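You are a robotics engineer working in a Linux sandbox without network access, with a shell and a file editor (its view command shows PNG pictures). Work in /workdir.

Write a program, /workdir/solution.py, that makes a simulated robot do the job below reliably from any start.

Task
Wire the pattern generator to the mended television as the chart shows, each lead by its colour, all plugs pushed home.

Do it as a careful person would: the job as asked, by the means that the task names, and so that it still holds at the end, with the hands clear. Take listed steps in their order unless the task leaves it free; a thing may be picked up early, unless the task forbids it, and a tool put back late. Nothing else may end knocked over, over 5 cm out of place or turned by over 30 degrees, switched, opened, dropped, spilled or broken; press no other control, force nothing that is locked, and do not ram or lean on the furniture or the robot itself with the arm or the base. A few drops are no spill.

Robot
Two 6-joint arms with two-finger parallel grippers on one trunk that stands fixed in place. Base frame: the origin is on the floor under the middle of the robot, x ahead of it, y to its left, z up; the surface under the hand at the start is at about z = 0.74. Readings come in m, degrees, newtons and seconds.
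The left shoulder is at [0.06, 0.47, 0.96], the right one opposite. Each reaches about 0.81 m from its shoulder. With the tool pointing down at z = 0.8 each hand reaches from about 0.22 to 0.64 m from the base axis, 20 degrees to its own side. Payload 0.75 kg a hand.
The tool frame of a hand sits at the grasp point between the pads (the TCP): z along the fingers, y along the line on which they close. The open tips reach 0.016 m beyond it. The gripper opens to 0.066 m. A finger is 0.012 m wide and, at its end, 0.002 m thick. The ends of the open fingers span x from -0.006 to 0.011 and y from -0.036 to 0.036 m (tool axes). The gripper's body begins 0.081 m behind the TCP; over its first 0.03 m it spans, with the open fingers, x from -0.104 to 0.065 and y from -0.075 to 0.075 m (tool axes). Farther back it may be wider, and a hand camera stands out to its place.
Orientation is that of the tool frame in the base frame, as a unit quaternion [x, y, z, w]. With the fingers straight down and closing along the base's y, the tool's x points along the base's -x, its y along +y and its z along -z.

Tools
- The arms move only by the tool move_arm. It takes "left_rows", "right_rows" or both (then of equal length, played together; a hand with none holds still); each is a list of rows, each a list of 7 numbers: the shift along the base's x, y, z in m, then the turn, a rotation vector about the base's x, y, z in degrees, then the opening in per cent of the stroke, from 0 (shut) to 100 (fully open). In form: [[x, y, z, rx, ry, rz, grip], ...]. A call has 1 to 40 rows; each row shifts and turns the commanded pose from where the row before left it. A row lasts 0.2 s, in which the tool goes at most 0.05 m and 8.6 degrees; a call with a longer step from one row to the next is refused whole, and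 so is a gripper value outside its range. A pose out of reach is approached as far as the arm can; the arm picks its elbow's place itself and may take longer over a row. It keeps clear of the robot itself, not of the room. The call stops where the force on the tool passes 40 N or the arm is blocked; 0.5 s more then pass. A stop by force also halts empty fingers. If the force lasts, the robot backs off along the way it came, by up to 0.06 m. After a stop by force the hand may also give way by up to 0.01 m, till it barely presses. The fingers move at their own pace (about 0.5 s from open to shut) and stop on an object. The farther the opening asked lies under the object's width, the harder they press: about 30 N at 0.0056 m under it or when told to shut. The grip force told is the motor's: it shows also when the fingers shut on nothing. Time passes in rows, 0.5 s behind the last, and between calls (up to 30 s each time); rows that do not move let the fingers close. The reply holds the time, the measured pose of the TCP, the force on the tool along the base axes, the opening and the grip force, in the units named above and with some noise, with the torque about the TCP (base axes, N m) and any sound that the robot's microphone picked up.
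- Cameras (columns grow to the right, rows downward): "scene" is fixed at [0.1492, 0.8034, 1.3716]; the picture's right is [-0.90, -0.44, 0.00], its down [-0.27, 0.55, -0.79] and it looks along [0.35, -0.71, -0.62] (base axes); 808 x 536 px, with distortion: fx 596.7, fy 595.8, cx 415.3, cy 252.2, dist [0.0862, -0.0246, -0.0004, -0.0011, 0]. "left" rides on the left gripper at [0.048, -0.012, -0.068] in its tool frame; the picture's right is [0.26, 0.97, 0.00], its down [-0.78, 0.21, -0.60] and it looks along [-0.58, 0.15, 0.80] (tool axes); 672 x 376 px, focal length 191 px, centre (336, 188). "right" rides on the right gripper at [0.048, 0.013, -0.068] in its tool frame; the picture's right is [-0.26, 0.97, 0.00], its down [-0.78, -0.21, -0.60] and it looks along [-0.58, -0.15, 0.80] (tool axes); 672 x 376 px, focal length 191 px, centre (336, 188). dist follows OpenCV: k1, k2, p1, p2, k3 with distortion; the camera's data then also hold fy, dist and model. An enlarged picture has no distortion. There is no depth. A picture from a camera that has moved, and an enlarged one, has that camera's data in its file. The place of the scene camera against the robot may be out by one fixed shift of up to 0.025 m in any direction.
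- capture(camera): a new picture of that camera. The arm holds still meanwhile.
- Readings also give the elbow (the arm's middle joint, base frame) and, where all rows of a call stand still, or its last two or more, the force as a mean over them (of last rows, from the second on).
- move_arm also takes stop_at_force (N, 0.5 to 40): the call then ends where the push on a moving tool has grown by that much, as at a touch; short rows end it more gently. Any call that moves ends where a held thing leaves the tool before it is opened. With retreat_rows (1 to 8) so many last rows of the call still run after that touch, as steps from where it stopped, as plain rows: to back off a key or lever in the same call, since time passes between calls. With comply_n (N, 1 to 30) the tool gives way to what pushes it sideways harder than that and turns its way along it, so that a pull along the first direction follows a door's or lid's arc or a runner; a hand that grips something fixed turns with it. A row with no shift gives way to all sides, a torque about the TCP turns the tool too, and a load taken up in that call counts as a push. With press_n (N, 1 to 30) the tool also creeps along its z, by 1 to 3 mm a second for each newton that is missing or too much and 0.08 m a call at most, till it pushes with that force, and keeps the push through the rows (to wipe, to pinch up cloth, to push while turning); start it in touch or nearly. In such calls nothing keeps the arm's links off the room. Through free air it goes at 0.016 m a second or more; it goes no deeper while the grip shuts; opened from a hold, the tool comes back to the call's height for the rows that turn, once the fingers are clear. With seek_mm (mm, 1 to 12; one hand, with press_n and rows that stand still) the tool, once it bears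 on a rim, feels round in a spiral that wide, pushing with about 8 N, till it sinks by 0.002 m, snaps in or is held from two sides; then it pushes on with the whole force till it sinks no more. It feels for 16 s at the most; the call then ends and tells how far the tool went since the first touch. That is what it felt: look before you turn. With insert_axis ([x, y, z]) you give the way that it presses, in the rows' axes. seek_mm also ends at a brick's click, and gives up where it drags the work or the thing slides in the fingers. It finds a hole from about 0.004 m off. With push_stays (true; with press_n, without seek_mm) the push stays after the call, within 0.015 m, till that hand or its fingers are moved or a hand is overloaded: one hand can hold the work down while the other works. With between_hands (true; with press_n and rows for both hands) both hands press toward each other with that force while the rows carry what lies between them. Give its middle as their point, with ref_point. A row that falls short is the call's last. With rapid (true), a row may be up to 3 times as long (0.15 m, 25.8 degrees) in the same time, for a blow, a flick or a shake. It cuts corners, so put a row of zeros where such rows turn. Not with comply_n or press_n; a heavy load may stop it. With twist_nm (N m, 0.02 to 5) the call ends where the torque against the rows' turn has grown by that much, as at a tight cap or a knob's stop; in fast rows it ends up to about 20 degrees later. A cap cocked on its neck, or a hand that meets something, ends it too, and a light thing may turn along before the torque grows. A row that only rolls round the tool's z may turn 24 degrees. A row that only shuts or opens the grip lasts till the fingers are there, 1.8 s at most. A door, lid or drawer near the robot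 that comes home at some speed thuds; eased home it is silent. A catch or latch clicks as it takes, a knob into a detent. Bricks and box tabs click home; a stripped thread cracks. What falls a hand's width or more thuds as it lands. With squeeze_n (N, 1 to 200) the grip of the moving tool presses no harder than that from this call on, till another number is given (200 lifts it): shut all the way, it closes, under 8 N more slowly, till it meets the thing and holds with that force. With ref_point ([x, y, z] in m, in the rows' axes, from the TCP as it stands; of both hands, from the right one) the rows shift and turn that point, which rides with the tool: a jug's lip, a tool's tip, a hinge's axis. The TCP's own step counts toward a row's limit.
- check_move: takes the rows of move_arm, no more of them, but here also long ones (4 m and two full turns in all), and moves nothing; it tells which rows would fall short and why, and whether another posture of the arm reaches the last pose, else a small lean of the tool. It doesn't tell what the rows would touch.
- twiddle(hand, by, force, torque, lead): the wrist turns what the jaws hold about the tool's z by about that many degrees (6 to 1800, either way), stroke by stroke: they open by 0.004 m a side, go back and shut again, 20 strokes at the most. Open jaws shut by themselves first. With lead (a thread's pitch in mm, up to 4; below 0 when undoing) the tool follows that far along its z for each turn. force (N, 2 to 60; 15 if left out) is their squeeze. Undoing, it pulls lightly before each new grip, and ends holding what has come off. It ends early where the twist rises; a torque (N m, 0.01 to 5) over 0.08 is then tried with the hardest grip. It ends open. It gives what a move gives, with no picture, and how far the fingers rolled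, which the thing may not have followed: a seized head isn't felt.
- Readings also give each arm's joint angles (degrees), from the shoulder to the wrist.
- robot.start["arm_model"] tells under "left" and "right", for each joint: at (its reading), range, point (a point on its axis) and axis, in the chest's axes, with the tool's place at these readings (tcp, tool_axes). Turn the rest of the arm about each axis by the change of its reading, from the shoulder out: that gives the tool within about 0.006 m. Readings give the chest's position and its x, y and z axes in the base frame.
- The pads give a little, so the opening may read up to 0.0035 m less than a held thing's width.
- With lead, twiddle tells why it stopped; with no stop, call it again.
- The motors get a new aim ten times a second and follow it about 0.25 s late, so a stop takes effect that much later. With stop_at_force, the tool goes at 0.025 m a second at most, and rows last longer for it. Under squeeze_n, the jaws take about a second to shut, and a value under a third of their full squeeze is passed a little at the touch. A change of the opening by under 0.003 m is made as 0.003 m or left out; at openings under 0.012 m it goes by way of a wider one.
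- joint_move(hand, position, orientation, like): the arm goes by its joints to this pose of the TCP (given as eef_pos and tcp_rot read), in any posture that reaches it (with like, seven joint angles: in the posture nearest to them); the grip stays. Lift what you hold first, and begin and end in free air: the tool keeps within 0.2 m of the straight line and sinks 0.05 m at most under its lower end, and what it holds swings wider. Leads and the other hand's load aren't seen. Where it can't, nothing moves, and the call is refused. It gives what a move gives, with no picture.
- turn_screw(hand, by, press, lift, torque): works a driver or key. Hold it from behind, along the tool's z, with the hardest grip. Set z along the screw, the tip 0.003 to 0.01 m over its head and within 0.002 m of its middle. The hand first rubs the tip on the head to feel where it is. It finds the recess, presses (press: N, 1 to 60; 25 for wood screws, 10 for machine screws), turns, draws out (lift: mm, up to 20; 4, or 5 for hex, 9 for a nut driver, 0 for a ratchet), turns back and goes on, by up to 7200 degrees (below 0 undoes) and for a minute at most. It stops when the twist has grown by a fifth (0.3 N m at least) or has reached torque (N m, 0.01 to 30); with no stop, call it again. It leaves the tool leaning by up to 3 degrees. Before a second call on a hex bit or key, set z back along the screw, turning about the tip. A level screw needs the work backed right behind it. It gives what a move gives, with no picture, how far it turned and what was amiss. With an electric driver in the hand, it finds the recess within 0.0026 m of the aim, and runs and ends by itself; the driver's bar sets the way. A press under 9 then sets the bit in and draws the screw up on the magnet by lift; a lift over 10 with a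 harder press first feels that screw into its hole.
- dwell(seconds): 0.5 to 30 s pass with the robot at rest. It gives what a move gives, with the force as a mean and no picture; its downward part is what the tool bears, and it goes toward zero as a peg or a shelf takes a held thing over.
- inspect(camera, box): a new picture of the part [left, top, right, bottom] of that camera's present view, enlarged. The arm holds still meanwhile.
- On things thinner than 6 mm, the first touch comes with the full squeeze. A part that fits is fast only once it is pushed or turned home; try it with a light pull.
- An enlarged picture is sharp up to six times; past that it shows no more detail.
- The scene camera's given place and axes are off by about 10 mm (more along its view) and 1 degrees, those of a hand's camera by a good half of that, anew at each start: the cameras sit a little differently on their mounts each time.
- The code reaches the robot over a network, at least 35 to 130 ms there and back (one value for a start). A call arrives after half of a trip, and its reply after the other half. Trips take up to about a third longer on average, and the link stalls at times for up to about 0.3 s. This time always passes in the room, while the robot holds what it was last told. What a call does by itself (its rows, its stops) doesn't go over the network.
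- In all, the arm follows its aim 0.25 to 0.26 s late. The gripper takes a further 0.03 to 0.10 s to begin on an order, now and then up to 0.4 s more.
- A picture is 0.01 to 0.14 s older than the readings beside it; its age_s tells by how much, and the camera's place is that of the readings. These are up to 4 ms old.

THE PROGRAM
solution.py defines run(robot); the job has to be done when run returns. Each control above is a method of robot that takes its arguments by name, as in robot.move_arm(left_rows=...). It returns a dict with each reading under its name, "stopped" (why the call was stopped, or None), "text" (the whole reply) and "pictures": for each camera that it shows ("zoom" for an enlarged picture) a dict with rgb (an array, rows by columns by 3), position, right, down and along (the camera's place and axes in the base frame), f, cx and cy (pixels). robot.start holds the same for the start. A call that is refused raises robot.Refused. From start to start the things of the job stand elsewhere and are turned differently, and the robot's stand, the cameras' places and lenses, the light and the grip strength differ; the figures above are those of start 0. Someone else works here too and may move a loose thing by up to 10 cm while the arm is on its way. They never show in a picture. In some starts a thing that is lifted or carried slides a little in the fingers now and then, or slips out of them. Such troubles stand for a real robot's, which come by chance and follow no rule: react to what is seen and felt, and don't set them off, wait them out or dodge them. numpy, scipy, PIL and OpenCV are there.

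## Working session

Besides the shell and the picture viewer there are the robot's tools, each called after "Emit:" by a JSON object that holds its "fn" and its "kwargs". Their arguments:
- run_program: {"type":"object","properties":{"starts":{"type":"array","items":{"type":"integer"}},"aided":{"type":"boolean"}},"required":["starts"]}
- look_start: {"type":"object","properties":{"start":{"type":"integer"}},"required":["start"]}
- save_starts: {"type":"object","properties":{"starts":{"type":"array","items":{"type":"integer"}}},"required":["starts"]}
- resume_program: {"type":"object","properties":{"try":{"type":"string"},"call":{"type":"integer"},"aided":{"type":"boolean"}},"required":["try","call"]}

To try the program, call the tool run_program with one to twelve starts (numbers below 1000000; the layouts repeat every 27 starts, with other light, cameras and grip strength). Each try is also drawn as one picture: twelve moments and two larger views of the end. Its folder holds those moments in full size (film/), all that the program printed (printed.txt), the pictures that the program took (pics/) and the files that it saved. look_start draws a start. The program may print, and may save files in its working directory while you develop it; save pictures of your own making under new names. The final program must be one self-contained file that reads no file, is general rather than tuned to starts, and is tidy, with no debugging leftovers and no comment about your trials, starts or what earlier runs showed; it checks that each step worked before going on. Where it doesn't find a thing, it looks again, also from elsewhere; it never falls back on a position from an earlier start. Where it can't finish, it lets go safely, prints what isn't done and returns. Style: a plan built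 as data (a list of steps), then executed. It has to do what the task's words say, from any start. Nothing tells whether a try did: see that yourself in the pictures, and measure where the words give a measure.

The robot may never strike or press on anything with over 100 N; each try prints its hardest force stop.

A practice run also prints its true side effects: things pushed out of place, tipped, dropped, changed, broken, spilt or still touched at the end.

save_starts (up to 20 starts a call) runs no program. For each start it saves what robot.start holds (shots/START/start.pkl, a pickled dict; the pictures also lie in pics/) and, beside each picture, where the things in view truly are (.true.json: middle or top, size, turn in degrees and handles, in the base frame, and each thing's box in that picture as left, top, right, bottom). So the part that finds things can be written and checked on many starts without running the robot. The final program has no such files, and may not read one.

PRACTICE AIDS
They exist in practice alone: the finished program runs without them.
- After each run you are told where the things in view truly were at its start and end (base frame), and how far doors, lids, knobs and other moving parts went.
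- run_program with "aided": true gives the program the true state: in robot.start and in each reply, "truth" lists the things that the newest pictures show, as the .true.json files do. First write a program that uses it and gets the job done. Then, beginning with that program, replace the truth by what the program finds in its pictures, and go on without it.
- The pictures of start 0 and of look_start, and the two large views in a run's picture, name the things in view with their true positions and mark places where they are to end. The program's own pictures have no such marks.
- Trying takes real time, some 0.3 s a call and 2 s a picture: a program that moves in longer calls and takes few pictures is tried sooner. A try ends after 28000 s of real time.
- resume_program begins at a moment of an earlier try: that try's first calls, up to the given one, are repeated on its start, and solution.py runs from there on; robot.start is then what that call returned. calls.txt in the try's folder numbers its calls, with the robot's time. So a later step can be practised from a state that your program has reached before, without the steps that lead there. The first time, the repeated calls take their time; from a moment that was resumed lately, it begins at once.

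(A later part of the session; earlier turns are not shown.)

```bash
cd /workdir/dev && cat v_plug.py; cat rec.py res.py e17.py mkres.py shcord.py
```

```text
# ---------------------------------------------------------------- plugs

class Shape:
    """A plug, turned about its x axis, which points the way it goes in. The origin is its tip.

    Each part is given as (distance of its rear end from the tip, radius), in mm.
    """

    def __init__(self, pin, collar, body, chamfer, relief):
        self.parts = np.array([pin, collar, body, chamfer, *relief]) / 1000
        self.pin, self.radius, self.length = self.parts[0, 0], self.parts[2, 1], self.parts[-1, 0]
        self.middle = (self.parts[1, 0] + self.parts[2, 0]) / 2
        (p, rp), (c, rc), (b, rb), (e, re), (a, ra), (z, rz) = self.parts
        sides = [((rp + 0.0005, rp), (p - 0.002, rp), 10), ((p + 0.0005, rc), (c - 0.001, rc), 4),
                 ((c + 0.0005, rb), (b - 0.0005, rb), 22), ((b + 0.0002, rb), (e, re), 4),
                 ((a + 0.001, ra), (z - 0.0005, rz), 8)]
        self.sides = joined([segment(*side) for side in sides])

    def outline(self, T):
        """Points and tangents of the outline that a camera sees, of the plug at T in its axes."""
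        eye = inv(T)[:3, 3]
        away = np.linalg.norm(eye[1:])
        ahead, up = np.array([1.0, 0, 0]), unit(eye * [0, 1, 1])
        side = np.cross(up, ahead)
        (back, radius), slope = self.sides[0].T, -self.sides[1][:, 1] / self.sides[1][:, 0]
        lean = np.clip((radius + slope * (eye[0] + back)) / away, -0.9, 0.9)[:, None]
        parts = []
        for s in (-1, 1):
            spoke = up * lean + s * side * np.sqrt(1 - lean ** 2)
            parts.append((radius[:, None] * spoke - back[:, None] * ahead, unit(ahead + slope[:, None] * spoke)))
        (p, rp), (c, rc), (_, rb) = self.parts[:3]
        for back, radius, count in ((c, rb if eye[0] < -c else rc, 12), (p, rc, 8), (*self.parts[-1], 4)):
            angle = np.linspace(-1.1, 1.1, count)[:, None]
            spoke = up * np.cos(angle) + side * np.sin(angle)
            parts.append((radius * spoke - back * ahead, np.cross(spoke, ahead)))
        angle, nose = np.linspace(-1, 1, 7)[:, None], unit(np.cross(side, eye))
        nose *= np.sign(nose[0])
        parts.append((rp * (nose * np.cos(angle) + side * np.sin(angle) - ahead),
                      side * np.cos(angle) - nose * np.sin(angle)))
        points, tangents = joined(parts)
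        return apply(T, points), tangents @ T[:3, :3].T

    def placed(self, guess, change):
        """The guess shifted (three numbers) and turned about y and z at the body's middle."""
        centre = frame(origin=(-self.middle, 0, 0))
        return nudge(guess @ centre, np.r_[change[:3], 0, change[3:]]) @ inv(centre)

    def fit(self, view, guess, spread, tries, face=None):
        """The plug's pose in the camera's axes, and the share of its outline that is met.

        The outline is first laid over the picture at each of the tries, changes of the guess.
        What lies behind the face of a panel isn't looked for.
        """
        def visible(points):
            return view.visible(points) & (True if face is None else apply(inv(face), points)[:, 0] < -0.0003)

        middle = guess @ frame(origin=(-self.middle, 0, 0))
        per_mm = 0.001 * view.f / np.linalg.norm(middle[:3, 3])
        points, tangents = self.outline(guess)
        turns = Rotation.from_rotvec(np.c_[np.zeros(len(tries)), tries[:, 3:]]).as_matrix().transpose(0, 2, 1)
        pixels, normals = outline_in(view, apply(middle, apply(inv(middle), points) @ turns + tries[:, None, :3]),
                                     tangents @ middle[:3, :3] @ turns @ middle[:3, :3].T)
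        strength = view.edge_strength(pixels, normals, blur=round(max(1.0, 0.45 * per_mm), 1))
        score = (strength * view.sample(view.free(), pixels)).mean(1)
        reaches = np.maximum(np.array([1.2, 0.9, 0.6, 0.5, 0.4, 0.3]) * per_mm, 2)
        faintest, best = max(0.45, 2.2 * view.grain()), (guess, 0.0)
        for rank in range(8):
            k = score.argmax()
            for first in (0, 2):
                x, met = fit_outline([view], lambda x: self.outline(self.placed(guess, x)), tries[k],
                                     lambda x: x / spread, reaches[first:], visible, faintest)
                quality = np.nansum(met) / max(np.isfinite(met).sum(), 0.5 * met.size)
                best = (self.placed(guess, x), quality) if quality > best[1] else best
            if rank and best[1] > 0.85:
                break
            score[np.abs(((pixels - pixels[k]) * normals[k]).sum(-1)).mean(1) < 0.6 * per_mm] = -1
        return best

    def fit_lying(self, view, guess, either_way=False):
        """Fit a plug that lies on the table, searching more widely as long as the fit is poor."""
        spread = np.array([0.01, 0.01, 0.005, 0.05, 0.3])
        near = grid_of(np.arange(-6, 6.1, 2) / 1000, np.arange(-3, 3.1, 1) / 1000, [-0.003, 0, 0.004], [0],
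                       np.radians(np.arange(-8, 9, 4)))
        wide = grid_of(np.arange(-9, 9.1, 3) / 1000, np.arange(-7, 7.1, 1) / 1000, [-0.003, 0.002], [0],
                       np.radians(np.arange(-28, 29, 3.5)))
        best = guess, 0.0
        for tries in (near, wide):
            for pose in [guess, self.reversed(guess)][:1 + either_way]:
                best = max(best, self.fit(view, pose, spread, tries), key=lambda fit: fit[1])
            if best[1] > 0.8:
                return best
        return max(best, self.fit(view, best[0], spread, near), key=lambda fit: fit[1])

    def centre(self, pose):
        return apply(pose, (-self.middle, 0, 0))

    def lying(self, pose):
        """The plug laid level, with its body's middle where the pose has it."""
        return frame(rot("z", heading_of(pose)), self.centre(pose)) @ frame(origin=(self.middle, 0, 0))

    def reversed(self, pose):
        return pose @ frame(rot("z", 180), (-2 * self.middle, 0, 0))

    def balls(self, pose):
        """Balls that cover the plug at this pose."""
        backs = np.linspace(0.004, self.length - 0.004, 6)
        radii = np.where(backs < self.pin - 0.004, 0.004, self.radius)
        return np.c_[apply(pose, np.outer(backs, [-1, 0, 0])), radii]


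PHONO = Shape((14, 1.55), (20, 5.25), (44.3, 6.25), (48, 4.1), [(48, 3.7), (56, 2.9)])
COAX = Shape((9.3, 2.4), (15.4, 5.75), (39.7, 6.77), (43.1, 5.1), [(43.1, 3.72), (51.8, 2.8)])
CORD = Shape(*[(0, 2.2)] * 4, [(0, 2.2)] * 2)
SHAPES = {"yellow": PHONO, "white": PHONO, "red": PHONO, "black": COAX}


def ramp(value, low, high):
    return np.clip((value - low) / (high - low), 0, 1)


class TableMap:
    """A view laid flat on the table, a pixel to the millimetre, and sorted by the leads' colours."""

    def __init__(self, view, camera, middle, half, boxes):
        self.corner = np.array([middle[0] - half[0], middle[1] - half[1]])
        shape = (round(2000 * half[1]), round(2000 * half[0]))
        plane = np.array([[0.001, 0, self.corner[0]], [0, 0.001, self.corner[1]],
                          [0, 0, TABLE + 0.006], [0, 0, 1]])
        distance = np.linalg.norm(camera[:3, 3] - [middle[0], middle[1], TABLE])
        smooth = cv2.GaussianBlur(view.image, (0, 0), max(0.3, 0.0005 * view.f / distance))
        image, self.seen = view.flat((inv(camera) @ plane)[:3], shape, smooth)
        self.seen *= self._unhidden(camera[:3, 3], boxes, shape)
        self.image = image  #D
        red, green, blue = cv2.split(np.log(image + 6))
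        warm, leafy, light = red - blue, green - (red + blue) / 2, (red + green + blue) / 3
        usable = self.seen > 0
        cool = np.percentile(warm[usable], 30) if usable.any() else 0.0
        cloth = usable & (np.abs(warm - cool) < 0.11)
        warm, leafy = warm - cool, leafy - (np.median(leafy[cloth]) if cloth.any() else 0.0)
        plain = 1 - ramp(warm, 0.6, 0.9)
        ground_red, ground = self._ground(red, cloth), self._ground(light, cloth)
        headroom = np.clip((np.log(261) - ground_red) / 0.5, 0.3, 1)
        grey = cv2.GaussianBlur(warm, (0, 0), 0.6) - self._ground(warm, cloth)
        self.colours = {
            "yellow": ramp(warm, 0.5, 0.9) * ramp(leafy, 0.1, 0.25),
            "red": ramp(warm, 0.45, 0.8) * ramp(-leafy, 0.12, 0.28),
            "white": plain * ramp((red - ground_red) / headroom, 0.16, 0.36) * ramp(warm, 0.0, 0.12),
            "black": plain * np.maximum(ramp(ground - light, 0.0, 0.15) * ramp(grey, 0.05, 0.13),
                                        ramp(ground - light, 0.4, 0.7) * ramp(grey, -0.05, 0.04))}
        self.covered = ramp(cv2.GaussianBlur(warm, (0, 0), 0.6), 0.1, 0.18)

    def _unhidden(self, eye, boxes, shape):
        clear = np.ones(shape, np.uint8)
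        for pose, low, high in boxes:
            corners = apply(pose, grid_of(*zip(low, high)))
            corners[:, 2] = np.clip(corners[:, 2], TABLE, eye[2] - 0.02)
            shadow = eye + (corners - eye) * ((TABLE + 0.006 - eye[2]) / (corners[:, 2:] - eye[2]))
            cv2.fillConvexPoly(clear, cv2.convexHull(self.pixels(shadow).astype(np.int32)), 0)
        return clear

    @staticmethod
    def _ground(channel, cloth):
        """The bare table's level round each pixel."""
        small, weight = channel[::4, ::4], cloth[::4, ::4].astype(np.float32) + 1e-4
        kept = weight
        for _ in range(3):
            level = cv2.GaussianBlur(small * kept, (0, 0), 3.5) / cv2.GaussianBlur(kept, (0, 0), 3.5)
            kept = weight / (1 + ((small - level) / 0.1) ** 4) + 1e-6
        return cv2.resize(level, channel.shape[::-1])

    def pixels(self, points):
        return (points[..., :2] - self.corner) * 1000

    def _without(self, pose, front, rear, half):
        mask = np.ones(self.seen.shape, np.uint8)
        corners = self.pixels(apply(pose, grid_of([front, rear], [-half, half], [0])))
        return cv2.fillConvexPoly(mask, cv2.convexHull(np.round(8 * corners).astype(np.int32)), 0, shift=3)

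    def clutter(self, colour, pose, shadows=False):
        """A map of the leads and plugs without this plug; with shadows it errs on the safe side."""
        shape = SHAPES[colour]
        beside = (self._without(pose, 0.002 - shape.pin, -0.047, shape.radius + 0.0018)
                  * self._without(pose, 0.003, -shape.length - 0.004, 0.005))
        covered = np.maximum(self.covered, self.colours["black"] * shadows)
        return cv2.GaussianBlur(covered * beside * self.seen, (0, 0), 0.6)

    def paint(self, colour, pose, backs, across):
        """How much of this colour there is behind the pose: a row for each of the backs."""
        points = apply(pose, grid_of(-np.array(backs), across, [0]))
        return View.sample(self.colours[colour] * self.seen, self.pixels(points)).reshape(len(backs), -1)

    def crossings(self, colour, pose):
        """The distances from a plug's tip at which other leads lie over it."""
        shape, backs = SHAPES[colour], np.arange(-0.004, 0.064, 0.001)
        side, metal = shape.radius + 0.0035, backs < shape.parts[1, 0] + 0.002
        near = np.abs(backs[:, None] - backs) < np.where(metal, 0.006, 0.02)[:, None]
        crossed = np.zeros(len(backs), bool)
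        for other in SHAPES.keys() - {colour}:
            beside = (near @ (self.paint(other, pose, backs, [-side, side]) > 0.6)).all(1)
            crossed |= beside & (self.paint(other, pose, backs, [-0.002, 0, 0.002]).mean(1) > 0.6)
        return backs[crossed]

    def cord(self, colour, pose):
        """Poses along a plug's cord, one every 5 mm as far as it can be followed, and a map of the other leads."""
        paint = cv2.GaussianBlur(self.colours[colour] * self.seen, (0, 0), 0.8)
        shifts, bends = grid_of(np.arange(-3, 3.1) / 1000, np.arange(-35, 36, 5)).T
        steps = np.array([frame(rot("z", bend), (0, shift, 0)) for shift, bend in zip(shifts, bends)])
        probes = np.array([(-back, 0, 0, 1) for back in (0.005, 0.008, 0.011, 0.014)]).T
        pose, poses, missed = pose @ frame(origin=(-SHAPES[colour].length, 0, 0)), [], 0
        others = np.maximum(self.covered, self.colours["black"]) * self.seen
        while len(poses) < 36 and missed < 5:
            met = View.sample(paint, self.pixels((pose @ steps @ probes).transpose(0, 2, 1))).mean(1)
            best = (met - 0.003 * np.abs(bends) - 30 * np.abs(shifts)).argmax()
            pose = pose @ steps[best] @ frame(origin=(-0.005, 0, 0))
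            pose[2, 3] = TABLE + CORD.radius
            poses.append(pose)
            others *= self._without(pose, 0.004, -0.004, 0.0042)
            missed = missed + 1 if met[best] < 0.4 else 0
        return poses, cv2.GaussianBlur(others, (0, 0), 0.6)

    def plugs(self, colour):
        """Likely plugs of this colour, as (score, pose), best first."""
        paint, shape = self.colours[colour] * self.seen, SHAPES[colour]
        core = cv2.GaussianBlur(paint, (0, 0), 3)
        rows, cols = np.nonzero(((core > 0.62) & (cv2.blur(paint, (37, 37)) < 0.6))[::2, ::2])
        keep = np.argsort(-core[2 * rows, 2 * cols])[:1200]
        spots = 2.0 * np.c_[cols[keep], rows[keep]]
        if not len(spots):
            return []
        sharp, wide = cv2.GaussianBlur(paint, (0, 0), 0.8), cv2.dilate(paint, np.ones((7, 7)))
        doubt = np.maximum(sharp, 0.3 * (1 - self.seen))
        headings = np.radians(np.arange(0, 360, 10))
        axes = np.array([[[np.cos(a), np.sin(a)], [-np.sin(a), np.cos(a)]] for a in headings])
        score = 0
        for image, weight, along, across in (
                (sharp, 0.8, (-11, -6, 0, 6, 11), (-4, 0, 4)), (doubt, -0.8, (-10, 0, 10), (-11, -9, 9, 11)),
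                (doubt, -0.3, (-24, -20, 22, 27), (-7, 7)), (sharp, 0.1, (-22, -18), (0,)),
                (wide, 0.2, (-42, -37, -32), (0,)), (wide, -0.2, (38, 43), (0,)),
                (sharp, -0.1 * (colour != "white"), (15, 17), (-2, 2))):
            probes = spots[:, None, None] + grid_of(along, across) @ axes
            score = score + weight * View.sample(image, probes).mean(-1)
        found = []
        while score.max() > 0.45 and len(found) < 4:
            spot, way = np.unravel_index(score.argmax(), score.shape)
            centre = frame(rot("z", np.degrees(headings[way])),
                           np.r_[self.corner + spots[spot] / 1000, TABLE + shape.radius])
            found.append((score.max(), centre @ frame(origin=(shape.middle, 0, 0))))
            score[np.linalg.norm(spots - spots[spot], axis=1) < 24] = 0
        return found

import pickle as _pickle, traceback as _tb, time as _time
class _Rec:
    def __init__(s,r): s.r=r; s.start=r.start; s.Refused=r.Refused; s.n=0
    def __getattr__(s,name):
        f=getattr(s.r,name)
        def g(**k):
            r=f(**k); s.n+=1
            q=dict(r); q['pictures']={c:{a:(cv2.imencode('.png',b,[cv2.IMWRITE_PNG_COMPRESSION,1])[1] if a=='rgb' else b) for a,b in p.items()} for c,p in (r.get('pictures') or {}).items()}
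            DEV.append(('call',(s.n,name,k,q))); return r
        return g
_run=run
def run(robot):
    DEV.append(('start',robot.start))
    t=_time.process_time()
    try: _run(_Rec(robot))
    except Exception: print(_tb.format_exc()[-900:])
    finally:
        print('cpu',round(_time.process_time()-t))
        _pickle.dump(DEV,open('log.pkl','wb'))
def restore(robot):
    import pickle,glob
    now=robot.start; t=now.get('t')
    Ss=[pickle.load(open(f,'rb')) for f in glob.glob('/workdir/dev/states/*_*.pkl')]
    def off(S): return sum(np.abs(np.array(S['last'][k])-now[k]).sum() for k in('left_eef_pos','right_eef_pos'))+abs(S['last']['t']-t)/3000
    S=min(Ss,key=off); assert off(S)<0.02,off(S)
    robot.start=S['start']; b=Job(robot)
    for s,d in S['hands'].items(): b.hands[s].__dict__.update(d); b.hands[s].note(now if 'left_tcp_rot' in now else S['last'])
    for n,(p,m) in S['devices'].items(): b.devices[n].pose,b.devices[n].moves=p,m
    for s,d in zip(b.sockets,S['sockets']): s.__dict__.update(d); s.hand=b.hands.get(s.hand)
    b.loose=[Plug(c,p) for c,p in S['loose']]
    print(S['name'],t)
    return b
def run(robot):
    b=restore(robot)
    for s in b.sockets: s.setbacks=min(s.setbacks,1)
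    for k in range(3):
        steps=[s for s in wiring(b) if s.action!=b.verify][:2]
        print([s.aim for s in steps])
        failed=execute(robot,steps)
        if not failed: break
        failed.subject.setbacks+=1
# mkres.py run start call ... : store the program's state at these calls for resume_program
from replay import *
import sys,os
def plain(b):
    S={'hands':{s:{k:getattr(h,k) for k in('offsets','lag','strain','mount','opening','heard')} for s,h in b.hands.items()},
       'devices':{n:(d.pose,d.moves) for n,d in b.devices.items()},
       'sockets':[{k:(v.side if k=='hand' and v else v) for k,v in s.__dict__.items() if k not in('device','name','colour')} for s in b.sockets],
       'loose':[(p.colour,p.pose) for p in b.loose]}
    return S
if __name__=='__main__':
    run,st=int(sys.argv[1]),int(sys.argv[2]); os.makedirs('states',exist_ok=True)
    L=log(run,st); start=[v for k,v in L if k=='start'][0]; calls=[v for k,v in L if k=='call']
    for c in map(int,sys.argv[3:]):
        g,b=replay(run,st,c,hook=lambda g:g.update(print=lambda *a,**k:None)); S=plain(b); S['start']=start
        last=[v for v in calls[:c] if v[1]=='move_arm'][-1]; S['last']={k:v for k,v in last[3].items() if k!='pictures'}
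        S['name']=(run,st,c)
        pickle.dump(S,open('states/%d_%d_%d.pkl'%(run,st,c),'wb')); print('\nsaved',c,calls[c-1][1])
from util import *
import sys
ims=[]; n=0
for k,v in dlog(int(sys.argv[1]),int(sys.argv[2])):
    if k=='call': n=v[0]
    if k=='note' and v[0]=='cord':
        im=gam(np.clip(v[1],0,255).astype(np.uint8),.7).copy(); im[...,1]=np.where(v[2]>.5,255,im[...,1])
        for u in v[3]: cv2.circle(im,(int(u[0]),int(u[1])),1,(255,0,255),-1)
        im=np.ascontiguousarray(im[110:-50,30:-150].transpose(1,0,2)[::-1,::-1]); cv2.putText(im,str(n),(2,16),0,.6,(255,0,255),2); ims.append(im)
save('/tmp/o.png',grid(ims[:8],4)); print(len(ims))
```

```bash
cd /workdir/dev && cat v_arm.py
```

```text
# ---------------------------------------------------------------- arms

JOINTS = [0, 1, 3, 4, 5, 6]
FINGERS = frame(origin=(0.0025, 0, 0.0005))
PLAY = np.radians([0.1, 0.75, 0.33, 0.13, 0.13, 0.1])
STIFFNESS = np.array([70, 280, 450, 55, 115, 10])
LONGEST_LEAD = 0.062
SWAY = 4.0
ROW_SHIFT, ROW_TURN = 0.03, np.radians(6.5)


class Trouble(Exception):
    """A step did not work out."""


class Arm:
    """Kinematics of one arm. Angles are in radians; poses are those of the fingers."""

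    def __init__(self, model, chest):
        self.at = np.radians(model["at"])[JOINTS]
        self.points = apply(chest, np.array(model["point"])[JOINTS])
        self.axes = unit(np.array(model["axis"], float)[JOINTS] @ chest[:3, :3].T)
        self.tip = chest @ frame(turn(rotvec(np.array(model["tool_axes"]).T)), model["tcp"]) @ FINGERS
        self.low, self.high = (np.radians(model["range"])[JOINTS] + [0.1, -0.1]).T
        self.low[2:5] = np.maximum(self.low[2:5], np.radians([22, -125, 16]))
        self.high[3] = np.radians(125)
        self.twist = np.zeros((6, 4, 4))
        self.twist[:, :3, :3] = np.cross(np.eye(3), self.axes[:, None])
        self.twist[:, :3, 3] = np.cross(self.points, self.axes)
        self.square = self.twist @ self.twist

    def links(self, q):
        angle = (q - self.at)[:, None, None]
        links = np.eye(4) + np.sin(angle) * self.twist + (1 - np.cos(angle)) * self.square
        for j in range(1, 6):
            links[j] = links[j - 1] @ links[j]
        return links

    def pose(self, q):
        return self.links(q)[5] @ self.tip

    def spread(self, q):
        """The pose, a point on each joint's axis, and the Jacobian."""
        links = self.links(q)
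        pose = links[5] @ self.tip
        axes = np.einsum("jab,jb->ja", links[:, :3, :3], self.axes)
        points = np.einsum("jab,jb->ja", links[:, :3, :3], self.points) + links[:, :3, 3]
        return pose, points, np.vstack([np.cross(axes, pose[:3, 3] - points).T, axes.T])

    def nearest(self, pose, q, rounds=25):
        """Angles for the pose, found from q on, and whether they reach it."""
        weights = np.array([1, 1, 1, 0.2, 0.2, 0.2])
        for _ in range(rounds):
            now, _, J = self.spread(q)
            miss = gap(now, pose) * weights
            if miss @ miss < 1e-10:
                return q, True
            J = J * weights[:, None]
            step = np.linalg.solve(J.T @ J + 1e-5 * np.eye(6), J.T @ miss)
            q = q + step * min(1, 0.5 / np.abs(step).max())
        return q, False

    def solve(self, pose, near=None):
        """Angles for the pose in the everyday posture, well inside the ranges, or None."""
        if near is None:
            out = apply(pose, (0, 0, -0.2)) - self.points[1]
            swing = -np.arctan2(out[1], out[0])
            near = np.array([swing, 0.4, 1.4, 0, 1.0, 0])
            near[5] = rotvec(self.pose(near)[:3, :3].T @ pose[:3, :3])[2] * -1
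        q, reached = self.nearest(pose, near)
        if q[4] < 0:
            q = q * [1, 1, 1, 1, -1, 1] + [0, 0, 0, np.pi, 0, np.pi]
        q = (q + np.pi) % (2 * np.pi) - np.pi
        return q if reached and np.all((q > self.low) & (q < self.high)) else None


class Hand:
    """One arm with its gripper and camera. Its angles are the motors' plus learnt offsets."""

    def __init__(self, robot, side):
        self.robot, self.side = robot, side
        self.sign = 1 if side == "left" else -1
        start = robot.start
        chest = frame(np.array(start["chest axes"], float).T, start["chest position"])
        self.arm = Arm(start["arm_model"][side], chest)
        self.offsets, self.lag, self.strain = np.zeros(6), np.zeros(6), np.zeros(6)
        self.mount = nominal_mount(side)
        self.opening, self.heard, self.popped = STROKE, "", False
        self.lens = View(start["pictures"][side])
        self.note(start)

    def note(self, reply):
        def read(name):
            return np.array(reply[f"{self.side}_{name}"], float)

        told = frame(Rotation.from_quat(read("tcp_rot")).as_matrix(), read("eef_pos")) @ FINGERS
        self.motors = self.arm.nearest(told, np.radians(read("joint angles"))[JOINTS], 3)[0]
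        self.width, self.force = float(read("grip_width")), read("ft_force")

    def listen(self, reply):
        self.heard += str(reply.get("heard") or "")
        self.popped |= "pop" in str(reply.get("heard"))

    @property
    def q(self):
        return self.motors + self.offsets

    @property
    def pose(self):
        return self.arm.pose(self.q)

    def camera(self, view=None):
        """The camera's frame now, or when it took the view."""
        return self.arm.pose((view or self).motors + self.offsets) @ self.mount

    # -- pictures

    def look(self, points=None, margin=0.0):
        """The whole picture, or the part of it around these points, enlarged."""
        if points is None:
            reply = self.robot.capture(camera=self.side)
        else:
            near = apply(inv(self.camera()), points)
            near[:, 2] = np.maximum(near[:, 2], 0.02)
            pixels, rim = self.lens.project(near), margin * self.lens.f / near[:, 2:]
            size = self.lens.size
            low, high = np.clip((pixels - rim).min(0), 0, size), np.clip((pixels + rim).max(0), 0, size)
            half = size / 2 * np.clip(((high - low) / size).max(), 1 / 6, 1)
            middle = np.clip((low + high) / 2, half, size - half)
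            box = [int(round(v)) for v in np.r_[middle - half, middle + half]]
            reply = self.robot.inspect(camera=self.side, box=box)
        self.listen(reply)
        view = View(reply["pictures"][self.side if points is None else "zoom"])
        view.motors = self.motors
        view.visible = past_fingers(self.mount, self.width)
        return view

    # -- moves

    def send(self, rows):
        rows = [[*map(float, row), 100 * self.opening / STROKE] for row in rows]
        reply = self.robot.move_arm(**{f"{self.side}_rows": rows})
        self.note(reply)
        self.listen(reply)
        return reply

    def grip(self, opening):
        self.opening = float(np.clip(opening, 0, STROKE))
        if self.send(np.zeros((2, 6)))["stopped"]:
            self.lag, self.strain = np.zeros(6), np.zeros(6)

    def command(self, aims, rest=2):
        """Lead the motors' aim through these angles. True unless the move was stopped."""
        poses = [self.arm.pose(q - self.offsets) @ inv(FINGERS) for q in [self.q + self.lag + self.strain, *aims]]
        rows = []
        for a, b in zip(poses, poses[1:]):
            step = gap(a, b)
            parts = int(max(np.linalg.norm(step[:3]) / 0.049, np.linalg.norm(step[3:]) / 0.148)) + 1
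            rows += [np.r_[step[:3], np.degrees(step[3:])] / parts] * parts
        rows += [np.zeros(6)] * rest
        for first in range(0, len(rows), 40):
            if self.send(rows[first:first + 40])["stopped"]:
                self.lag, self.strain = np.zeros(6), np.zeros(6)
                return False
        return True

    def follow(self, path):
        """Run through these angles, leading each joint by its friction. True unless stopped."""
        aims, lag = [], self.lag
        for before, target in zip([self.q, *path], path):
            lag = np.clip(lag + 4 * (target - before), -PLAY, PLAY)
            aims.append(target + lag)
        if not self.command(aims):
            return False
        self.lag, self.strain = lag, np.zeros(6)
        return True

    def jacobian(self, point):
        now, _, J = self.arm.spread(self.q)
        J[:3] += np.cross(J[3:].T, now[:3, :3] @ point).T
        return J

    def step_toward(self, pose, point, axis, along, across, spin):
        """The joints' turn that makes good these shares of what the hand's point lacks of the pose."""
        now, weights = self.pose, np.array([1, 1, 1, 0.1, 0.1, 0.1])
        miss = apply(pose, point) - apply(now, point)
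        wanted = np.r_[across * miss + (along - across) * axis * (miss @ axis), spin * gap(now, pose)[3:]]
        J = self.jacobian(point) * weights[:, None]
        return np.linalg.solve(J.T @ J + 2e-5 * np.eye(6), J.T @ (wanted * weights))

    def creep(self, pose, point, axis, gain=0.4):
        """One small step of this point of the hand along the axis, to where the pose has it.

        A miss across the axis is only partly made good, since the joints move in small jerks.
        """
        step = self.step_toward(pose, point, axis, 1, gain, 0.6 * gain)
        turning = np.clip(np.abs(step) / np.radians(0.15), 0, 1) * [0, 1, 1, 0, 0, 0]
        lag = self.lag + turning * (np.sign(step) * PLAY - self.lag)
        aim = self.q + step + lag + self.strain
        if not self.command([aim], rest=1):
            return False
        self.lag, self.strain = lag, aim - lag - self.q
        return True

    def held_back(self, point, axis):
        """How far something keeps this point of the hand short of its aim."""
        return self.jacobian(point)[:3] @ self.strain @ axis

    def eased(self, load):
        """The joints' leads, cut back so far that the arm doesn't count as blocked."""
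        levers = self.jacobian(np.zeros(3))[:3]
        while np.linalg.norm(levers @ load) > LONGEST_LEAD:
            load = load * [0.97, 0.998, 0.998, 0.998, 0.998, 0.998]
        return load

    def push(self, pose, point, axis, forces, feeling=0.0):
        """Press the point along the axis with one force after another, yielding after each.

        The joints are unequally soft, so each one's aim is led by its own share of the load.
        With feeling (N), the point is also urged sideways to where the pose has it.
        """
        trim = np.zeros(6)
        for force in forces:
            trim += self.step_toward(pose, point, axis, 0, 0.5, 0.5)
            miss = apply(pose, point) - apply(self.pose, point)
            miss -= axis * (miss @ axis)
            urge = feeling * miss / max(np.linalg.norm(miss), 0.0007)
            load = self.eased(trim + (force * axis + urge) @ self.jacobian(point)[:3] / STIFFNESS)
            start, aim = self.q + self.lag + self.strain, self.q + self.lag + load
            if not self.command([start + (aim - start) * part for part in (1 / 3, 2 / 3, 1)]):
                return
            self.strain = aim - self.lag - self.q
            dev_log("strain", self.q, self.strain, self.jacobian(np.zeros(3)), self.force)  #D
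            yield force

    def work_in(self, point, axes, most):
        """Press the point along the first axis and sway it along the other two, as with a tight plug.

        The force grows only while the point gets no farther. Each bout yields it and the way made, in those axes.
        """
        begin, (ahead, aside, up) = self.pose, axes.T
        count = np.arange(24)[:, None]
        phase, swell = count * np.pi / 4, np.minimum(1, np.minimum((count + 1) / 2, (24 - count) / 5))
        trim, force, made, stalls = np.zeros(6), 5, np.zeros(3), 0
        for bout in range(24):
            give = self.jacobian(point)[:3] / STIFFNESS
            back = self.step_toward(begin, point, ahead, 0, 1, 0.5)
            trim += 0.7 * back
            load = back + trim + force * ahead @ give
            sway = (np.cos(phase) * up + np.sin(phase * (1 - bout % 2 / 3)) * aside) @ give
            slack = PLAY * np.tanh(3 * sway / np.hypot(up @ give, aside @ give)) * [0, 1, 1, 0, 0, 0]
            sway = swell * (SWAY * min(1, bout / 2) * sway + slack)
            start, aim = self.q + self.lag + self.strain, self.q + self.eased(load)
            if not self.command([(start + aim) / 2, aim, *(self.q + self.eased(load + s) for s in sway), aim]):
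                return
            self.lag, self.strain = np.zeros(6), aim - self.q
            before, made = made, (apply(self.pose, point) - apply(begin, point)) @ axes
            yield force, made
            if force < 13:
                force += 4
            elif made[0] - before[0] < 0.00025:
                stalls += force >= most
                force = min(most, force + 2)
            if stalls == 3:
                return

    def relax(self):
        """Take the load off the joints without moving them."""
        self.lag, self.strain = np.zeros(6), self.strain + self.lag
        if self.command([self.q + self.strain * part for part in (0.75, 0.5, 0.25, 0)]):
            self.strain = np.zeros(6)

    def line(self, pose, start=None, stride=ROW_SHIFT):
        """Angles along the straight way to the pose, or None where the arm can't keep to it."""
        q = self.q if start is None else start
        begin = self.arm.pose(q)
        way = gap(begin, pose)
        count = int(max(np.linalg.norm(way[:3]) / stride, np.linalg.norm(way[3:]) / ROW_TURN)) + 1
        path = []
        for part in np.arange(1, count + 1) / count:
            after, reached = self.arm.nearest(moved_by(begin, way * part), q)
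            if not reached or np.abs(after - q).max() > 0.6:
                return None
            path.append(after)
            q = after
        return path

    def swing(self, start, end, stride=ROW_SHIFT):
        """Angles along the even turn of all joints from start to end."""
        poses = [self.arm.pose(start + (end - start) * part) for part in np.linspace(0, 1, 5)]
        steps = np.array([gap(a, b) for a, b in zip(poses, poses[1:])])
        count = int(4 * max(np.linalg.norm(steps[:, :3], axis=1).max() / stride,
                            np.linalg.norm(steps[:, 3:], axis=1).max() / ROW_TURN)) + 1
        return [start + (end - start) * k / count for k in range(1, count + 1)]

    def slide(self, pose, stride=ROW_SHIFT):
        """Go straight to a near pose; by the joints where the wrist would have to whirl for that."""
        path = self.line(pose, stride=stride)
        if path is None:
            end = self.arm.solve(pose)
            if end is None or np.abs(end - self.q).max() > 2:
                raise Trouble("the arm can't keep to the straight way")
            path = self.swing(self.q, end, stride)
        return self.follow(path)


def reaching(point, heading, tilt, roll=0):
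    """Fingers at the point, tilted toward the heading, with the camera on that side."""
    return frame(rot("z", heading) @ rot("x", roll) @ rot("y", -tilt) @ np.diag([1, -1, -1]), point)


# ---------------------------------------------------------------- room to move

BODY_BALLS = np.vstack([
    [(0.05, 0, -0.07, 0.022), (0.04, 0, -0.1, 0.024), (-0.055, 0, -0.11, 0.024),
     (0, 0, -0.13, 0.042), (0, 0, -0.17, 0.04), (0, 0, -0.205, 0.042)],
    grid_of([-0.088], [-0.011, 0.011], [-0.099, -0.118], [0.022]),
    grid_of([-0.03, 0.03], np.linspace(-0.072, 0.072, 7), [-0.085, -0.114], [0.005]),
    grid_of([0], [-0.072, -0.045, 0.045, 0.072], [-0.085, -0.114], [0.005])])


def hand_balls(width):
    """Balls (x, y, z, radius) on the hand's outer edges, in the fingers' axes; its body's first."""
    back, s, edge = grid_of([0.002, 0.012, 0.024, 0.038, 0.053, 0.075], [-1, 1], [-1, 1]).T
    x = edge * (TIP_HALF + np.where(edge > 0, FRONT_SLOPE, REAR_SLOPE) * back - 0.002)
    y = s * (width / 2 + OUTER_SLOPE * np.minimum(back, 0.056))
    return np.vstack([BODY_BALLS, np.c_[x, y, TIP_Z - back, np.full(len(x), 0.0025)]])


def arm_balls(hand, q, width, extra=()):
    """The balls of hand and forearm in the room."""
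    pose, points, _ = hand.arm.spread(q)
    own = np.vstack([hand_balls(width), np.reshape(extra, (-1, 4))])
    forearm = points[4] + (points[3] - points[4]) * np.arange(1, 5)[:, None] / 2
    return np.vstack([np.c_[apply(pose, own[:, :3]), own[:, 3]], np.c_[forearm, [0.04] * 4]])


def room_left(balls, boxes):
    """Least distance between the balls and the boxes (pose, low corner, high corner)."""
    least = np.inf
    for pose, low, high in boxes:
        inside = (balls[:, :3] - pose[:3, 3]) @ pose[:3, :3]
        out = np.maximum(low - inside, inside - high)
        away = np.linalg.norm(np.maximum(out, 0), axis=1) + np.minimum(out.max(1), 0)
        least = min(least, (away - balls[:, 3]).min())
    return least
```

```bash
cd /workdir/dev && cat v_bench.py v_hand.py
```

```text
# ---------------------------------------------------------------- the bench

CHART = (("yellow", "VIDEO", "VIDEO"), ("white", "LEFT", "LEFT"), ("red", "RIGHT", "RIGHT"),
         ("black", "RF OUT", "AERIAL"))
TABLE = 0.74
OUTSIDE = np.eye(4)
OFFSET_SPREAD = np.radians([1.0, 1.2, 1.2, 3, 3, 3])
ROBOT_BASE = (OUTSIDE, np.array([-0.5, -1, 0]), np.array([0.185, 1, 0.842]))
SEARCHES = {
    "far": ((190, 80), np.exp(np.arange(-0.3, 0.31, 0.075)),
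            [(a, 0, b) for a in (-4, 0, 4) for b in range(-32, 33, 8)]),
    "near": ((44, 36), np.exp(np.arange(-0.15, 0.16, 0.05)), [(a, 0, b) for a in (-3, 0, 3) for b in (-6, 0, 6)])}
TABLE_TOP = (OUTSIDE, np.array([0, -2, 0]), np.array([2, 2, TABLE]))


class Device:
    """The generator or the television, the push (N) that it bears, and its place once it is seen."""

    def __init__(self, name, side, bears):
        self.name, self.side, self.bears, self.panel = name, side, bears, PANELS[name]
        self.pose = None
        self.moves = 0

    def boxes(self):
        if self.pose is None:
            return []
        return [(self.pose, np.array(low) / 1000, np.array(high) / 1000) for low, high in self.panel.bulk]

    def corners(self):
        half, top = self.panel.width / 2000, self.panel.top / 1000
        return np.array([(0, y, z) for y in (half, -half) for z in (0, top)])

    def marks(self):
        return np.vstack([self.corners()] + [self.panel.socket(n)[:3, 3] for n in self.panel.sockets])


class Socket:
    """A socket that the chart names, and the colour of the lead that belongs in it."""

    def __init__(self, device, name, colour):
        self.device, self.name, self.colour = device, name, colour
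        self.depth = self.hand = None
        self.snapped = self.home = False
        self.setbacks = 0

    def __str__(self):
        return f"the {self.colour} lead in {self.name} of the {self.device.name}"

    @property
    def filled(self):
        return self.depth is not None

    @property
    def pose(self):
        return self.device.pose @ self.device.panel.socket(self.name)

    def box(self):
        return self.pose, np.array([-0.05, -0.007, -0.008]), np.array([0, 0.007, 0.007])


def standing(x, y, heading):
    return frame(rot("z", heading), (x, y, TABLE))


def levelled(pose):
    """The panel stood upright on the table, with its sockets where the pose has them."""
    middle = apply(pose, (0, 0, SOCKET_HEIGHT / 1000))
    return standing(middle[0], middle[1], heading_of(pose))


class Bench:
    """The two hands and the two devices: getting about, and knowing where things stand."""

    def __init__(self, robot):
        self.hands = {side: Hand(robot, side) for side in ("left", "right")}
        self.devices = {"generator": Device("generator", "left", 21),
                        "television": Device("television", "right", 27)}
        self.sockets = [Socket(device, name, colour) for colour, *names in CHART
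                        for device, name in zip(self.devices.values(), names)]
        self.sightings = []

    # -- getting about

    def other(self, hand):
        return self.hands["right" if hand.side == "left" else "left"]

    def boxes(self, but=None):
        return ([ROBOT_BASE] + [box for device in self.devices.values() for box in device.boxes()]
                + [socket.box() for socket in self.sockets if socket.filled and socket is not but])

    def room(self, hand, path, width, extra=()):
        """Least distance of the arm from everything but the table, along these angles."""
        balls = np.vstack([arm_balls(hand, q, width, extra) for q in path])
        other = self.other(hand)
        theirs = arm_balls(other, other.q, other.width)
        apart = np.linalg.norm(balls[:, None, :3] - theirs[:, :3], axis=-1) - balls[:, 3:] - theirs[:, 3]
        return min(room_left(balls, self.boxes()), apart.min() - 0.02)

    def route(self, hand, goal, extra=(), margin=0.015):
        """A clear path of angles to the pose, or None."""
        end = hand.arm.solve(goal)
        if end is None:
            return None
        width, begin = max(hand.width, hand.opening), hand.pose

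        def clear(path):
            balls = np.vstack([arm_balls(hand, q, width, extra) for q in path])
            return min(self.room(hand, path, width, extra), room_left(balls, [TABLE_TOP]) - 0.012)

        def raised(pose, height, pull):
            x, _, z = pose[:3, 3]
            return moved_by(pose, (pull * (0.37 - x), 0, max(0, TABLE + height - z)))

        need = min(margin, clear([hand.q]) - 0.002, clear([end]) - 0.002)
        stride = 0.02 if len(extra) else ROW_SHIFT
        best, most = None, min(need, 0.004) - 0.002
        for height, pull in [(0, 0)] + [(h, p) for h in (0.08, 0.12, 0.17, 0.26) for p in (0, 0.5, 1)]:
            out = hand.line(raised(begin, height, pull)) if height else [hand.q]
            back = hand.line(raised(goal, height, pull), end) if height else []
            if out is None or back is None:
                continue
            back = back[::-1] + [end]
            path = (out if height else []) + hand.swing(out[-1], back[0], stride) + back[1:]
            left = clear(path)
            if left >= need:
                return path
            if left > most:
                best, most = path, left
        return best

    def go(self, hand, goal, extra=(), margin=0.015):
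        path = self.route(hand, goal, extra, margin)
        if path is None:
            raise Trouble(f"no clear way for the {hand.side} hand")
        if not hand.follow(path):
            raise Trouble(f"the {hand.side} hand was stopped on its way")

    def can_stand(self, hand, pose, width, margin):
        q = hand.arm.solve(pose)
        return q is not None and self.room(hand, [q], width) >= margin

    def park(self, hand):
        goal = reaching((0.31, hand.sign * 0.5, TABLE + 0.2), hand.sign * 60, 10)
        if np.linalg.norm(hand.pose[:3, 3] - goal[:3, 3]) > 0.05:
            self.go(hand, goal)

    # -- the hand's camera

    def learn_mount(self, hand):
        """Find where the camera sits, from its view of the open fingers over the table."""
        hand.opening = STROKE
        best = None
        for x, y, heading in ((0.33, 0.36, 90), (0.36, 0.44, 70), (0.31, 0.26, 100)):
            self.go(hand, reaching((x, hand.sign * y, TABLE + 0.14), hand.sign * heading, 10))
            tips = apply(hand.pose, [(0, y, TIP_Z) for y in (-STROKE / 2, STROKE / 2)])
            fit = fit_mount(hand.side, [hand.look(), hand.look(tips, 0.026)], hand.width)
            best = fit if best is None or fit[1] > best[1] else best
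            if best[1] > 0.85:
                break
        dev_log("mount", hand.side, best)  #D
        if best[1] < 0.6:
            raise Trouble(f"the {hand.side} camera doesn't show its fingers clearly")
        hand.mount = best[0]
        self.park(hand)

    # -- the devices

    def match(self, device, view, guess, spread):
        """The panel's pose in the camera's axes and the quality of the fit, searched round a guess."""
        if spread == "close":
            fits = [device.panel.refine(view, pose, 0.01, 0.22) for pose in device.panel.track(view, guess)]
        else:
            found = device.panel.search(view, guess, *SEARCHES[spread])
            fits = [device.panel.refine(view, pose, 0.05, 0.6) for score, pose in found[:2] if score > 0.25]
        dev_log("match", device.name, spread, 0 if spread == "close" else found[0][0], [f[1] for f in fits])  #D
        return max(fits, key=lambda fit: fit[1], default=(guess, 0.0))

    def sight(self, hand, device, spread, guess=None):
        """Look at a panel. Gives the view and the panel's pose in its axes, or None."""
        guess = device.pose if guess is None else guess
        if spread == "far":
            view = hand.look()
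            rough, quality = self.match(device, view, inv(hand.camera()) @ guess, spread)
            if quality < 0.45:
                return None
            guess, spread = hand.camera() @ rough, "near"
        view = hand.look(apply(guess, device.corners()), 0.03 if spread == "near" else 0.01)
        seen, quality = self.match(device, view, inv(hand.camera()) @ guess, spread)
        upright = (hand.camera() @ seen)[2, 2] > np.cos(np.radians(12))
        return (view, seen) if quality > 0.64 and upright else None

    def find(self, hand, device):
        """Search for a device from several places."""
        ahead = standing(0.5, 0.08 if device.side == "left" else -0.21, 0)
        guess = ahead if device.pose is None else device.pose
        for x, aside, height in ((0.34, 0, 0.22), (0.32, 0.09, 0.24), (0.32, -0.09, 0.24), (0.29, 0, 0.2)):
            y = hand.sign * max(0.0, hand.sign * (guess[1, 3] + aside))
            post = reaching((x, y, TABLE + height), 0, 48)
            if not self.can_stand(hand, post, hand.width, 0.02):
                continue
            self.go(hand, post)
            sighted = self.sight(hand, device, "far", moved_by(guess, (0, aside, 0)))
            if sighted:
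                device.pose = levelled(hand.camera() @ sighted[1])
                device.moves += 1
                return sighted
        raise Trouble(f"the {device.name} is not to be seen")

    def locate(self, device):
        hand = self.hands[device.side]
        self.record(hand, device, self.find(hand, device))
        self.park(hand)

    def record(self, hand, device, sighted):
        view, seen = sighted
        marks = device.marks()
        marks = marks[view.inside(view.project(apply(seen, marks)))]
        self.sightings.append((hand, view.motors, (device, device.moves), marks, apply(seen, marks), seen))
        return self.adjust()

    def adjust(self):
        """Fit the joints' offsets and the devices' places to all sightings; gives the miss."""
        hands = list(self.hands.values())
        places = {key: levelled(hand.arm.pose(motors + hand.offsets) @ hand.mount @ seen)
                  for hand, motors, key, _, _, seen in self.sightings}

        def unpack(x):
            poses = {key: nudge(pose, np.r_[dx, dy, 0, 0, 0, spin])
                     for (key, pose), (dx, dy, spin) in zip(places.items(), x[12:].reshape(-1, 3))}
            return dict(zip(hands, x[:12].reshape(2, 6))), poses

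        def misses(x):
            offsets, poses = unpack(x)
            parts = []
            for hand, motors, key, marks, points, _ in self.sightings:
                camera = hand.arm.pose(motors + offsets[hand]) @ hand.mount
                expected = apply(inv(camera) @ poses[key], marks)
                parts.append((unit(expected) - unit(points)).ravel() / 0.004)
            return np.concatenate(parts)

        start = np.r_[hands[0].offsets, hands[1].offsets, np.zeros(3 * len(places))]
        fit = least_squares(lambda x: np.r_[misses(x), x[:12] / np.tile(OFFSET_SPREAD, 2)], start, loss="soft_l1",
                            x_scale=0.01, max_nfev=15)
        offsets, poses = unpack(fit.x)
        for hand in hands:
            hand.offsets = offsets[hand]
        for (device, moves), pose in poses.items():
            if moves == device.moves:
                device.pose = pose
        miss = 0.004 * np.sqrt(np.mean(misses(fit.x) ** 2))
        dev_log("adjust", np.degrees(fit.x[:12]), miss, {k[0].name: p for k, p in poses.items()})  #D
        return miss

    def telling(self, hand, device, q):
        """What a view of the panel in this posture tells of the offsets and the two devices."""
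        pose, _, J = hand.arm.spread(q)
        eye = (pose @ hand.mount)[:3, 3]
        column = 6 + 3 * list(self.devices).index(device.name)
        rows = []
        for mark in apply(device.pose, device.corners()):
            shift = np.zeros((3, 12))
            shift[:, :6] = J[:3] + np.cross(J[3:].T, mark - pose[:3, 3]).T
            shift[:, column:column + 3] = -np.c_[np.eye(3)[:, :2], np.cross([0, 0, 1], mark - device.pose[:3, 3])]
            ray = mark - eye
            rows.append((shift - np.outer(unit(ray), unit(ray) @ shift)) / np.linalg.norm(ray) / 0.004)
        rows = np.vstack(rows)
        return rows.T @ rows

    def viewpoints(self, hand):
        """Postures, far apart, in which the hand's camera has a whole panel in view."""
        chance, found = np.random.default_rng(1), []
        visible = past_fingers(hand.mount, hand.opening)
        known = [device for device in self.devices.values() if device.pose is not None]
        for k in range(2500):
            device = known[k % len(known)]
            x, y, z, heading, tilt, roll = chance.uniform([-0.24, -0.2, 0.07, -60, 15, -25],
                                                          [-0.06, 0.2, 0.26, 100, 55, 25])
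            post = device.pose @ reaching((x, y, z), hand.sign * heading, tilt, roll)
            marks = apply(inv(post @ hand.mount) @ device.pose, device.marks())
            facing = -apply(inv(device.pose) @ post, hand.mount[:3, 3])[0] / np.linalg.norm(marks, axis=1).mean()
            if facing < 0.42 or not (hand.lens.inside(hand.lens.project(marks), 14) & visible(marks)).all():
                continue
            q = hand.arm.solve(post)
            if q is not None and q[4] > 0.45 and self.room(hand, [q], hand.opening) > 0.025:
                found.append((device, post, self.telling(hand, device, q)))
        return found

    def learn_arm(self, hand, wanted=7):
        """Find how far the joints' readings are out, by viewing the panels in many postures."""
        known = np.diag(1 / np.r_[OFFSET_SPREAD, [0.1] * 6] ** 2)
        hand.opening = 0.04
        posts, count = self.viewpoints(hand), 0
        for _ in range(min(2 * wanted, len(posts))):
            gains = [np.linalg.slogdet(known + told)[1] for _, _, told in posts]
            device, post, told = posts.pop(int(np.argmax(gains)))
            path = self.route(hand, post, margin=0.025)
            if path is None or not hand.follow(path):
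                continue
            sighted = self.sight(hand, device, "near") or self.sight(hand, device, "far")
            if sighted:
                off = np.linalg.norm((hand.camera() @ sighted[1] - device.pose)[:2, 3])
                device.moves += off > (0.05 if count < 2 else 0.02)
                self.record(hand, device, sighted)
                known, count = known + told, count + 1
            if count == wanted:
                break
        if count < 3:
            raise Trouble(f"the {hand.side} camera got too few views of the panels")
        self.park(hand)
# ---------------------------------------------------------------- the hand's own shape

STROKE = 0.066
TIP_Z, TIP_HALF, TIP_THICK = 0.016, 0.00492, 0.00195
FRONT_SLOPE, REAR_SLOPE, OUTER_SLOPE, INNER_SLOPE = 0.203, 0.36, 0.436, 0.10


def nominal_mount(side):
    """The hand camera's frame in the fingers' axes as the data sheet has it."""
    s = 1 if side == "left" else -1
    along = unit(np.array([-0.5767, 0.1533 * s, 0.8024]))
    right = np.array([0.2567 * s, 0.9665, 0])
    right = unit(right - along * (right @ along))
    return frame(np.stack([right, np.cross(along, right), along], 1), (0.0475, -0.0125 * s, -0.0675))


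def finger_outline(width):
    """Outline of the open fingers as the hand camera sees it, in the fingers' axes."""
    parts = []
    for s in (-1, 1):
        tip = np.array([0, s * width / 2, TIP_Z])
        rear, front = tip - [TIP_HALF, 0, 0], tip + [TIP_HALF, s * TIP_THICK, 0]
        parts += [segment(tip + [0.9 * TIP_HALF, 0, 0], tip - [0.9 * TIP_HALF, 0, 0], 16),
                  segment(rear, rear + 0.05 * np.array([-REAR_SLOPE, s * INNER_SLOPE, -1]), 30),
                  segment(front, front + 0.035 * np.array([FRONT_SLOPE, s * OUTER_SLOPE, -1]), 30)]
    return joined(parts)


def fit_mount(side, views, width):
    """Where the camera truly sits against its fingers, and the share of edges met."""
    nominal = nominal_mount(side)
    points, tangents = finger_outline(width)

    def mount(x):
        return frame(origin=x[:3]) @ nominal @ frame(turn(x[3:]))

    def outline(x):
        T = inv(mount(x))
        return apply(T, points), tangents @ T[:3, :3].T

    steps = np.arange(-0.024, 0.0241, 0.0012)
    shifts = np.stack(np.meshgrid(steps, steps, steps), -1).reshape(-1, 3)
    P, t = outline(np.zeros(6))
    moved = P[::4] - (shifts @ nominal[:3, :3])[:, None]
    score = views[0].edge_strength(*outline_in(views[0], moved, t[::4]), blur=1.5).mean(1)
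    spread = np.array([0.007, 0.007, 0.007, 0.005, 0.005, 0.005])
    fits = []
    for k in np.argsort(-score)[:4]:
        x, _ = fit_outline(views[:1], outline, np.r_[shifts[k], 0, 0, 0], lambda x: x / spread, (4, 3, 2))
        x, met = fit_outline(views, outline, x, lambda x: x / spread, (4, 3, 2, 2))
        fits.append((mount(x), share(met)))
    return max(fits, key=lambda f: f[1])


def past_fingers(mount, width, margin=0.0008):
    """A test for points in the camera's axes: true where no finger stands before them."""
    solids = []
    for s in (-1, 1):
        for low, high, front, rear, outer in (
                (-0.036, TIP_Z, (TIP_HALF, FRONT_SLOPE), (TIP_HALF, REAR_SLOPE), (TIP_THICK, OUTER_SLOPE)),
                (-0.09, -0.034, (0.0205, 0), (0.028, 0), (0.0245, 0))):
            normals = np.array([[0, 0, 1], [0, 0, -1], [1, 0, front[1]], [-1, 0, rear[1]],
                                [0, s, outer[1]], [0, -s, -INNER_SLOPE]])
            limits = np.array([high, -low, front[0] + front[1] * TIP_Z, rear[0] + rear[1] * TIP_Z,
                               width / 2 + outer[0] + outer[1] * TIP_Z,
                               -width / 2 - INNER_SLOPE * TIP_Z]) + margin
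            solids.append((normals @ mount[:3, :3], limits - normals @ mount[:3, 3]))

    def visible(points):
        clear = points[..., 2] > 0.01
        for normals, room in solids:
            rate = (points @ normals.T).astype(np.float32)
            reach = room.astype(np.float32) / np.where(np.abs(rate) < 1e-9, 1e-9, rate)
            enter = np.where(rate < 0, reach, 0).max(-1)
            leave = np.where(rate >= 0, reach, 1).min(-1)
            clear &= enter >= np.minimum(leave, 1)
        return clear

    return visible
```

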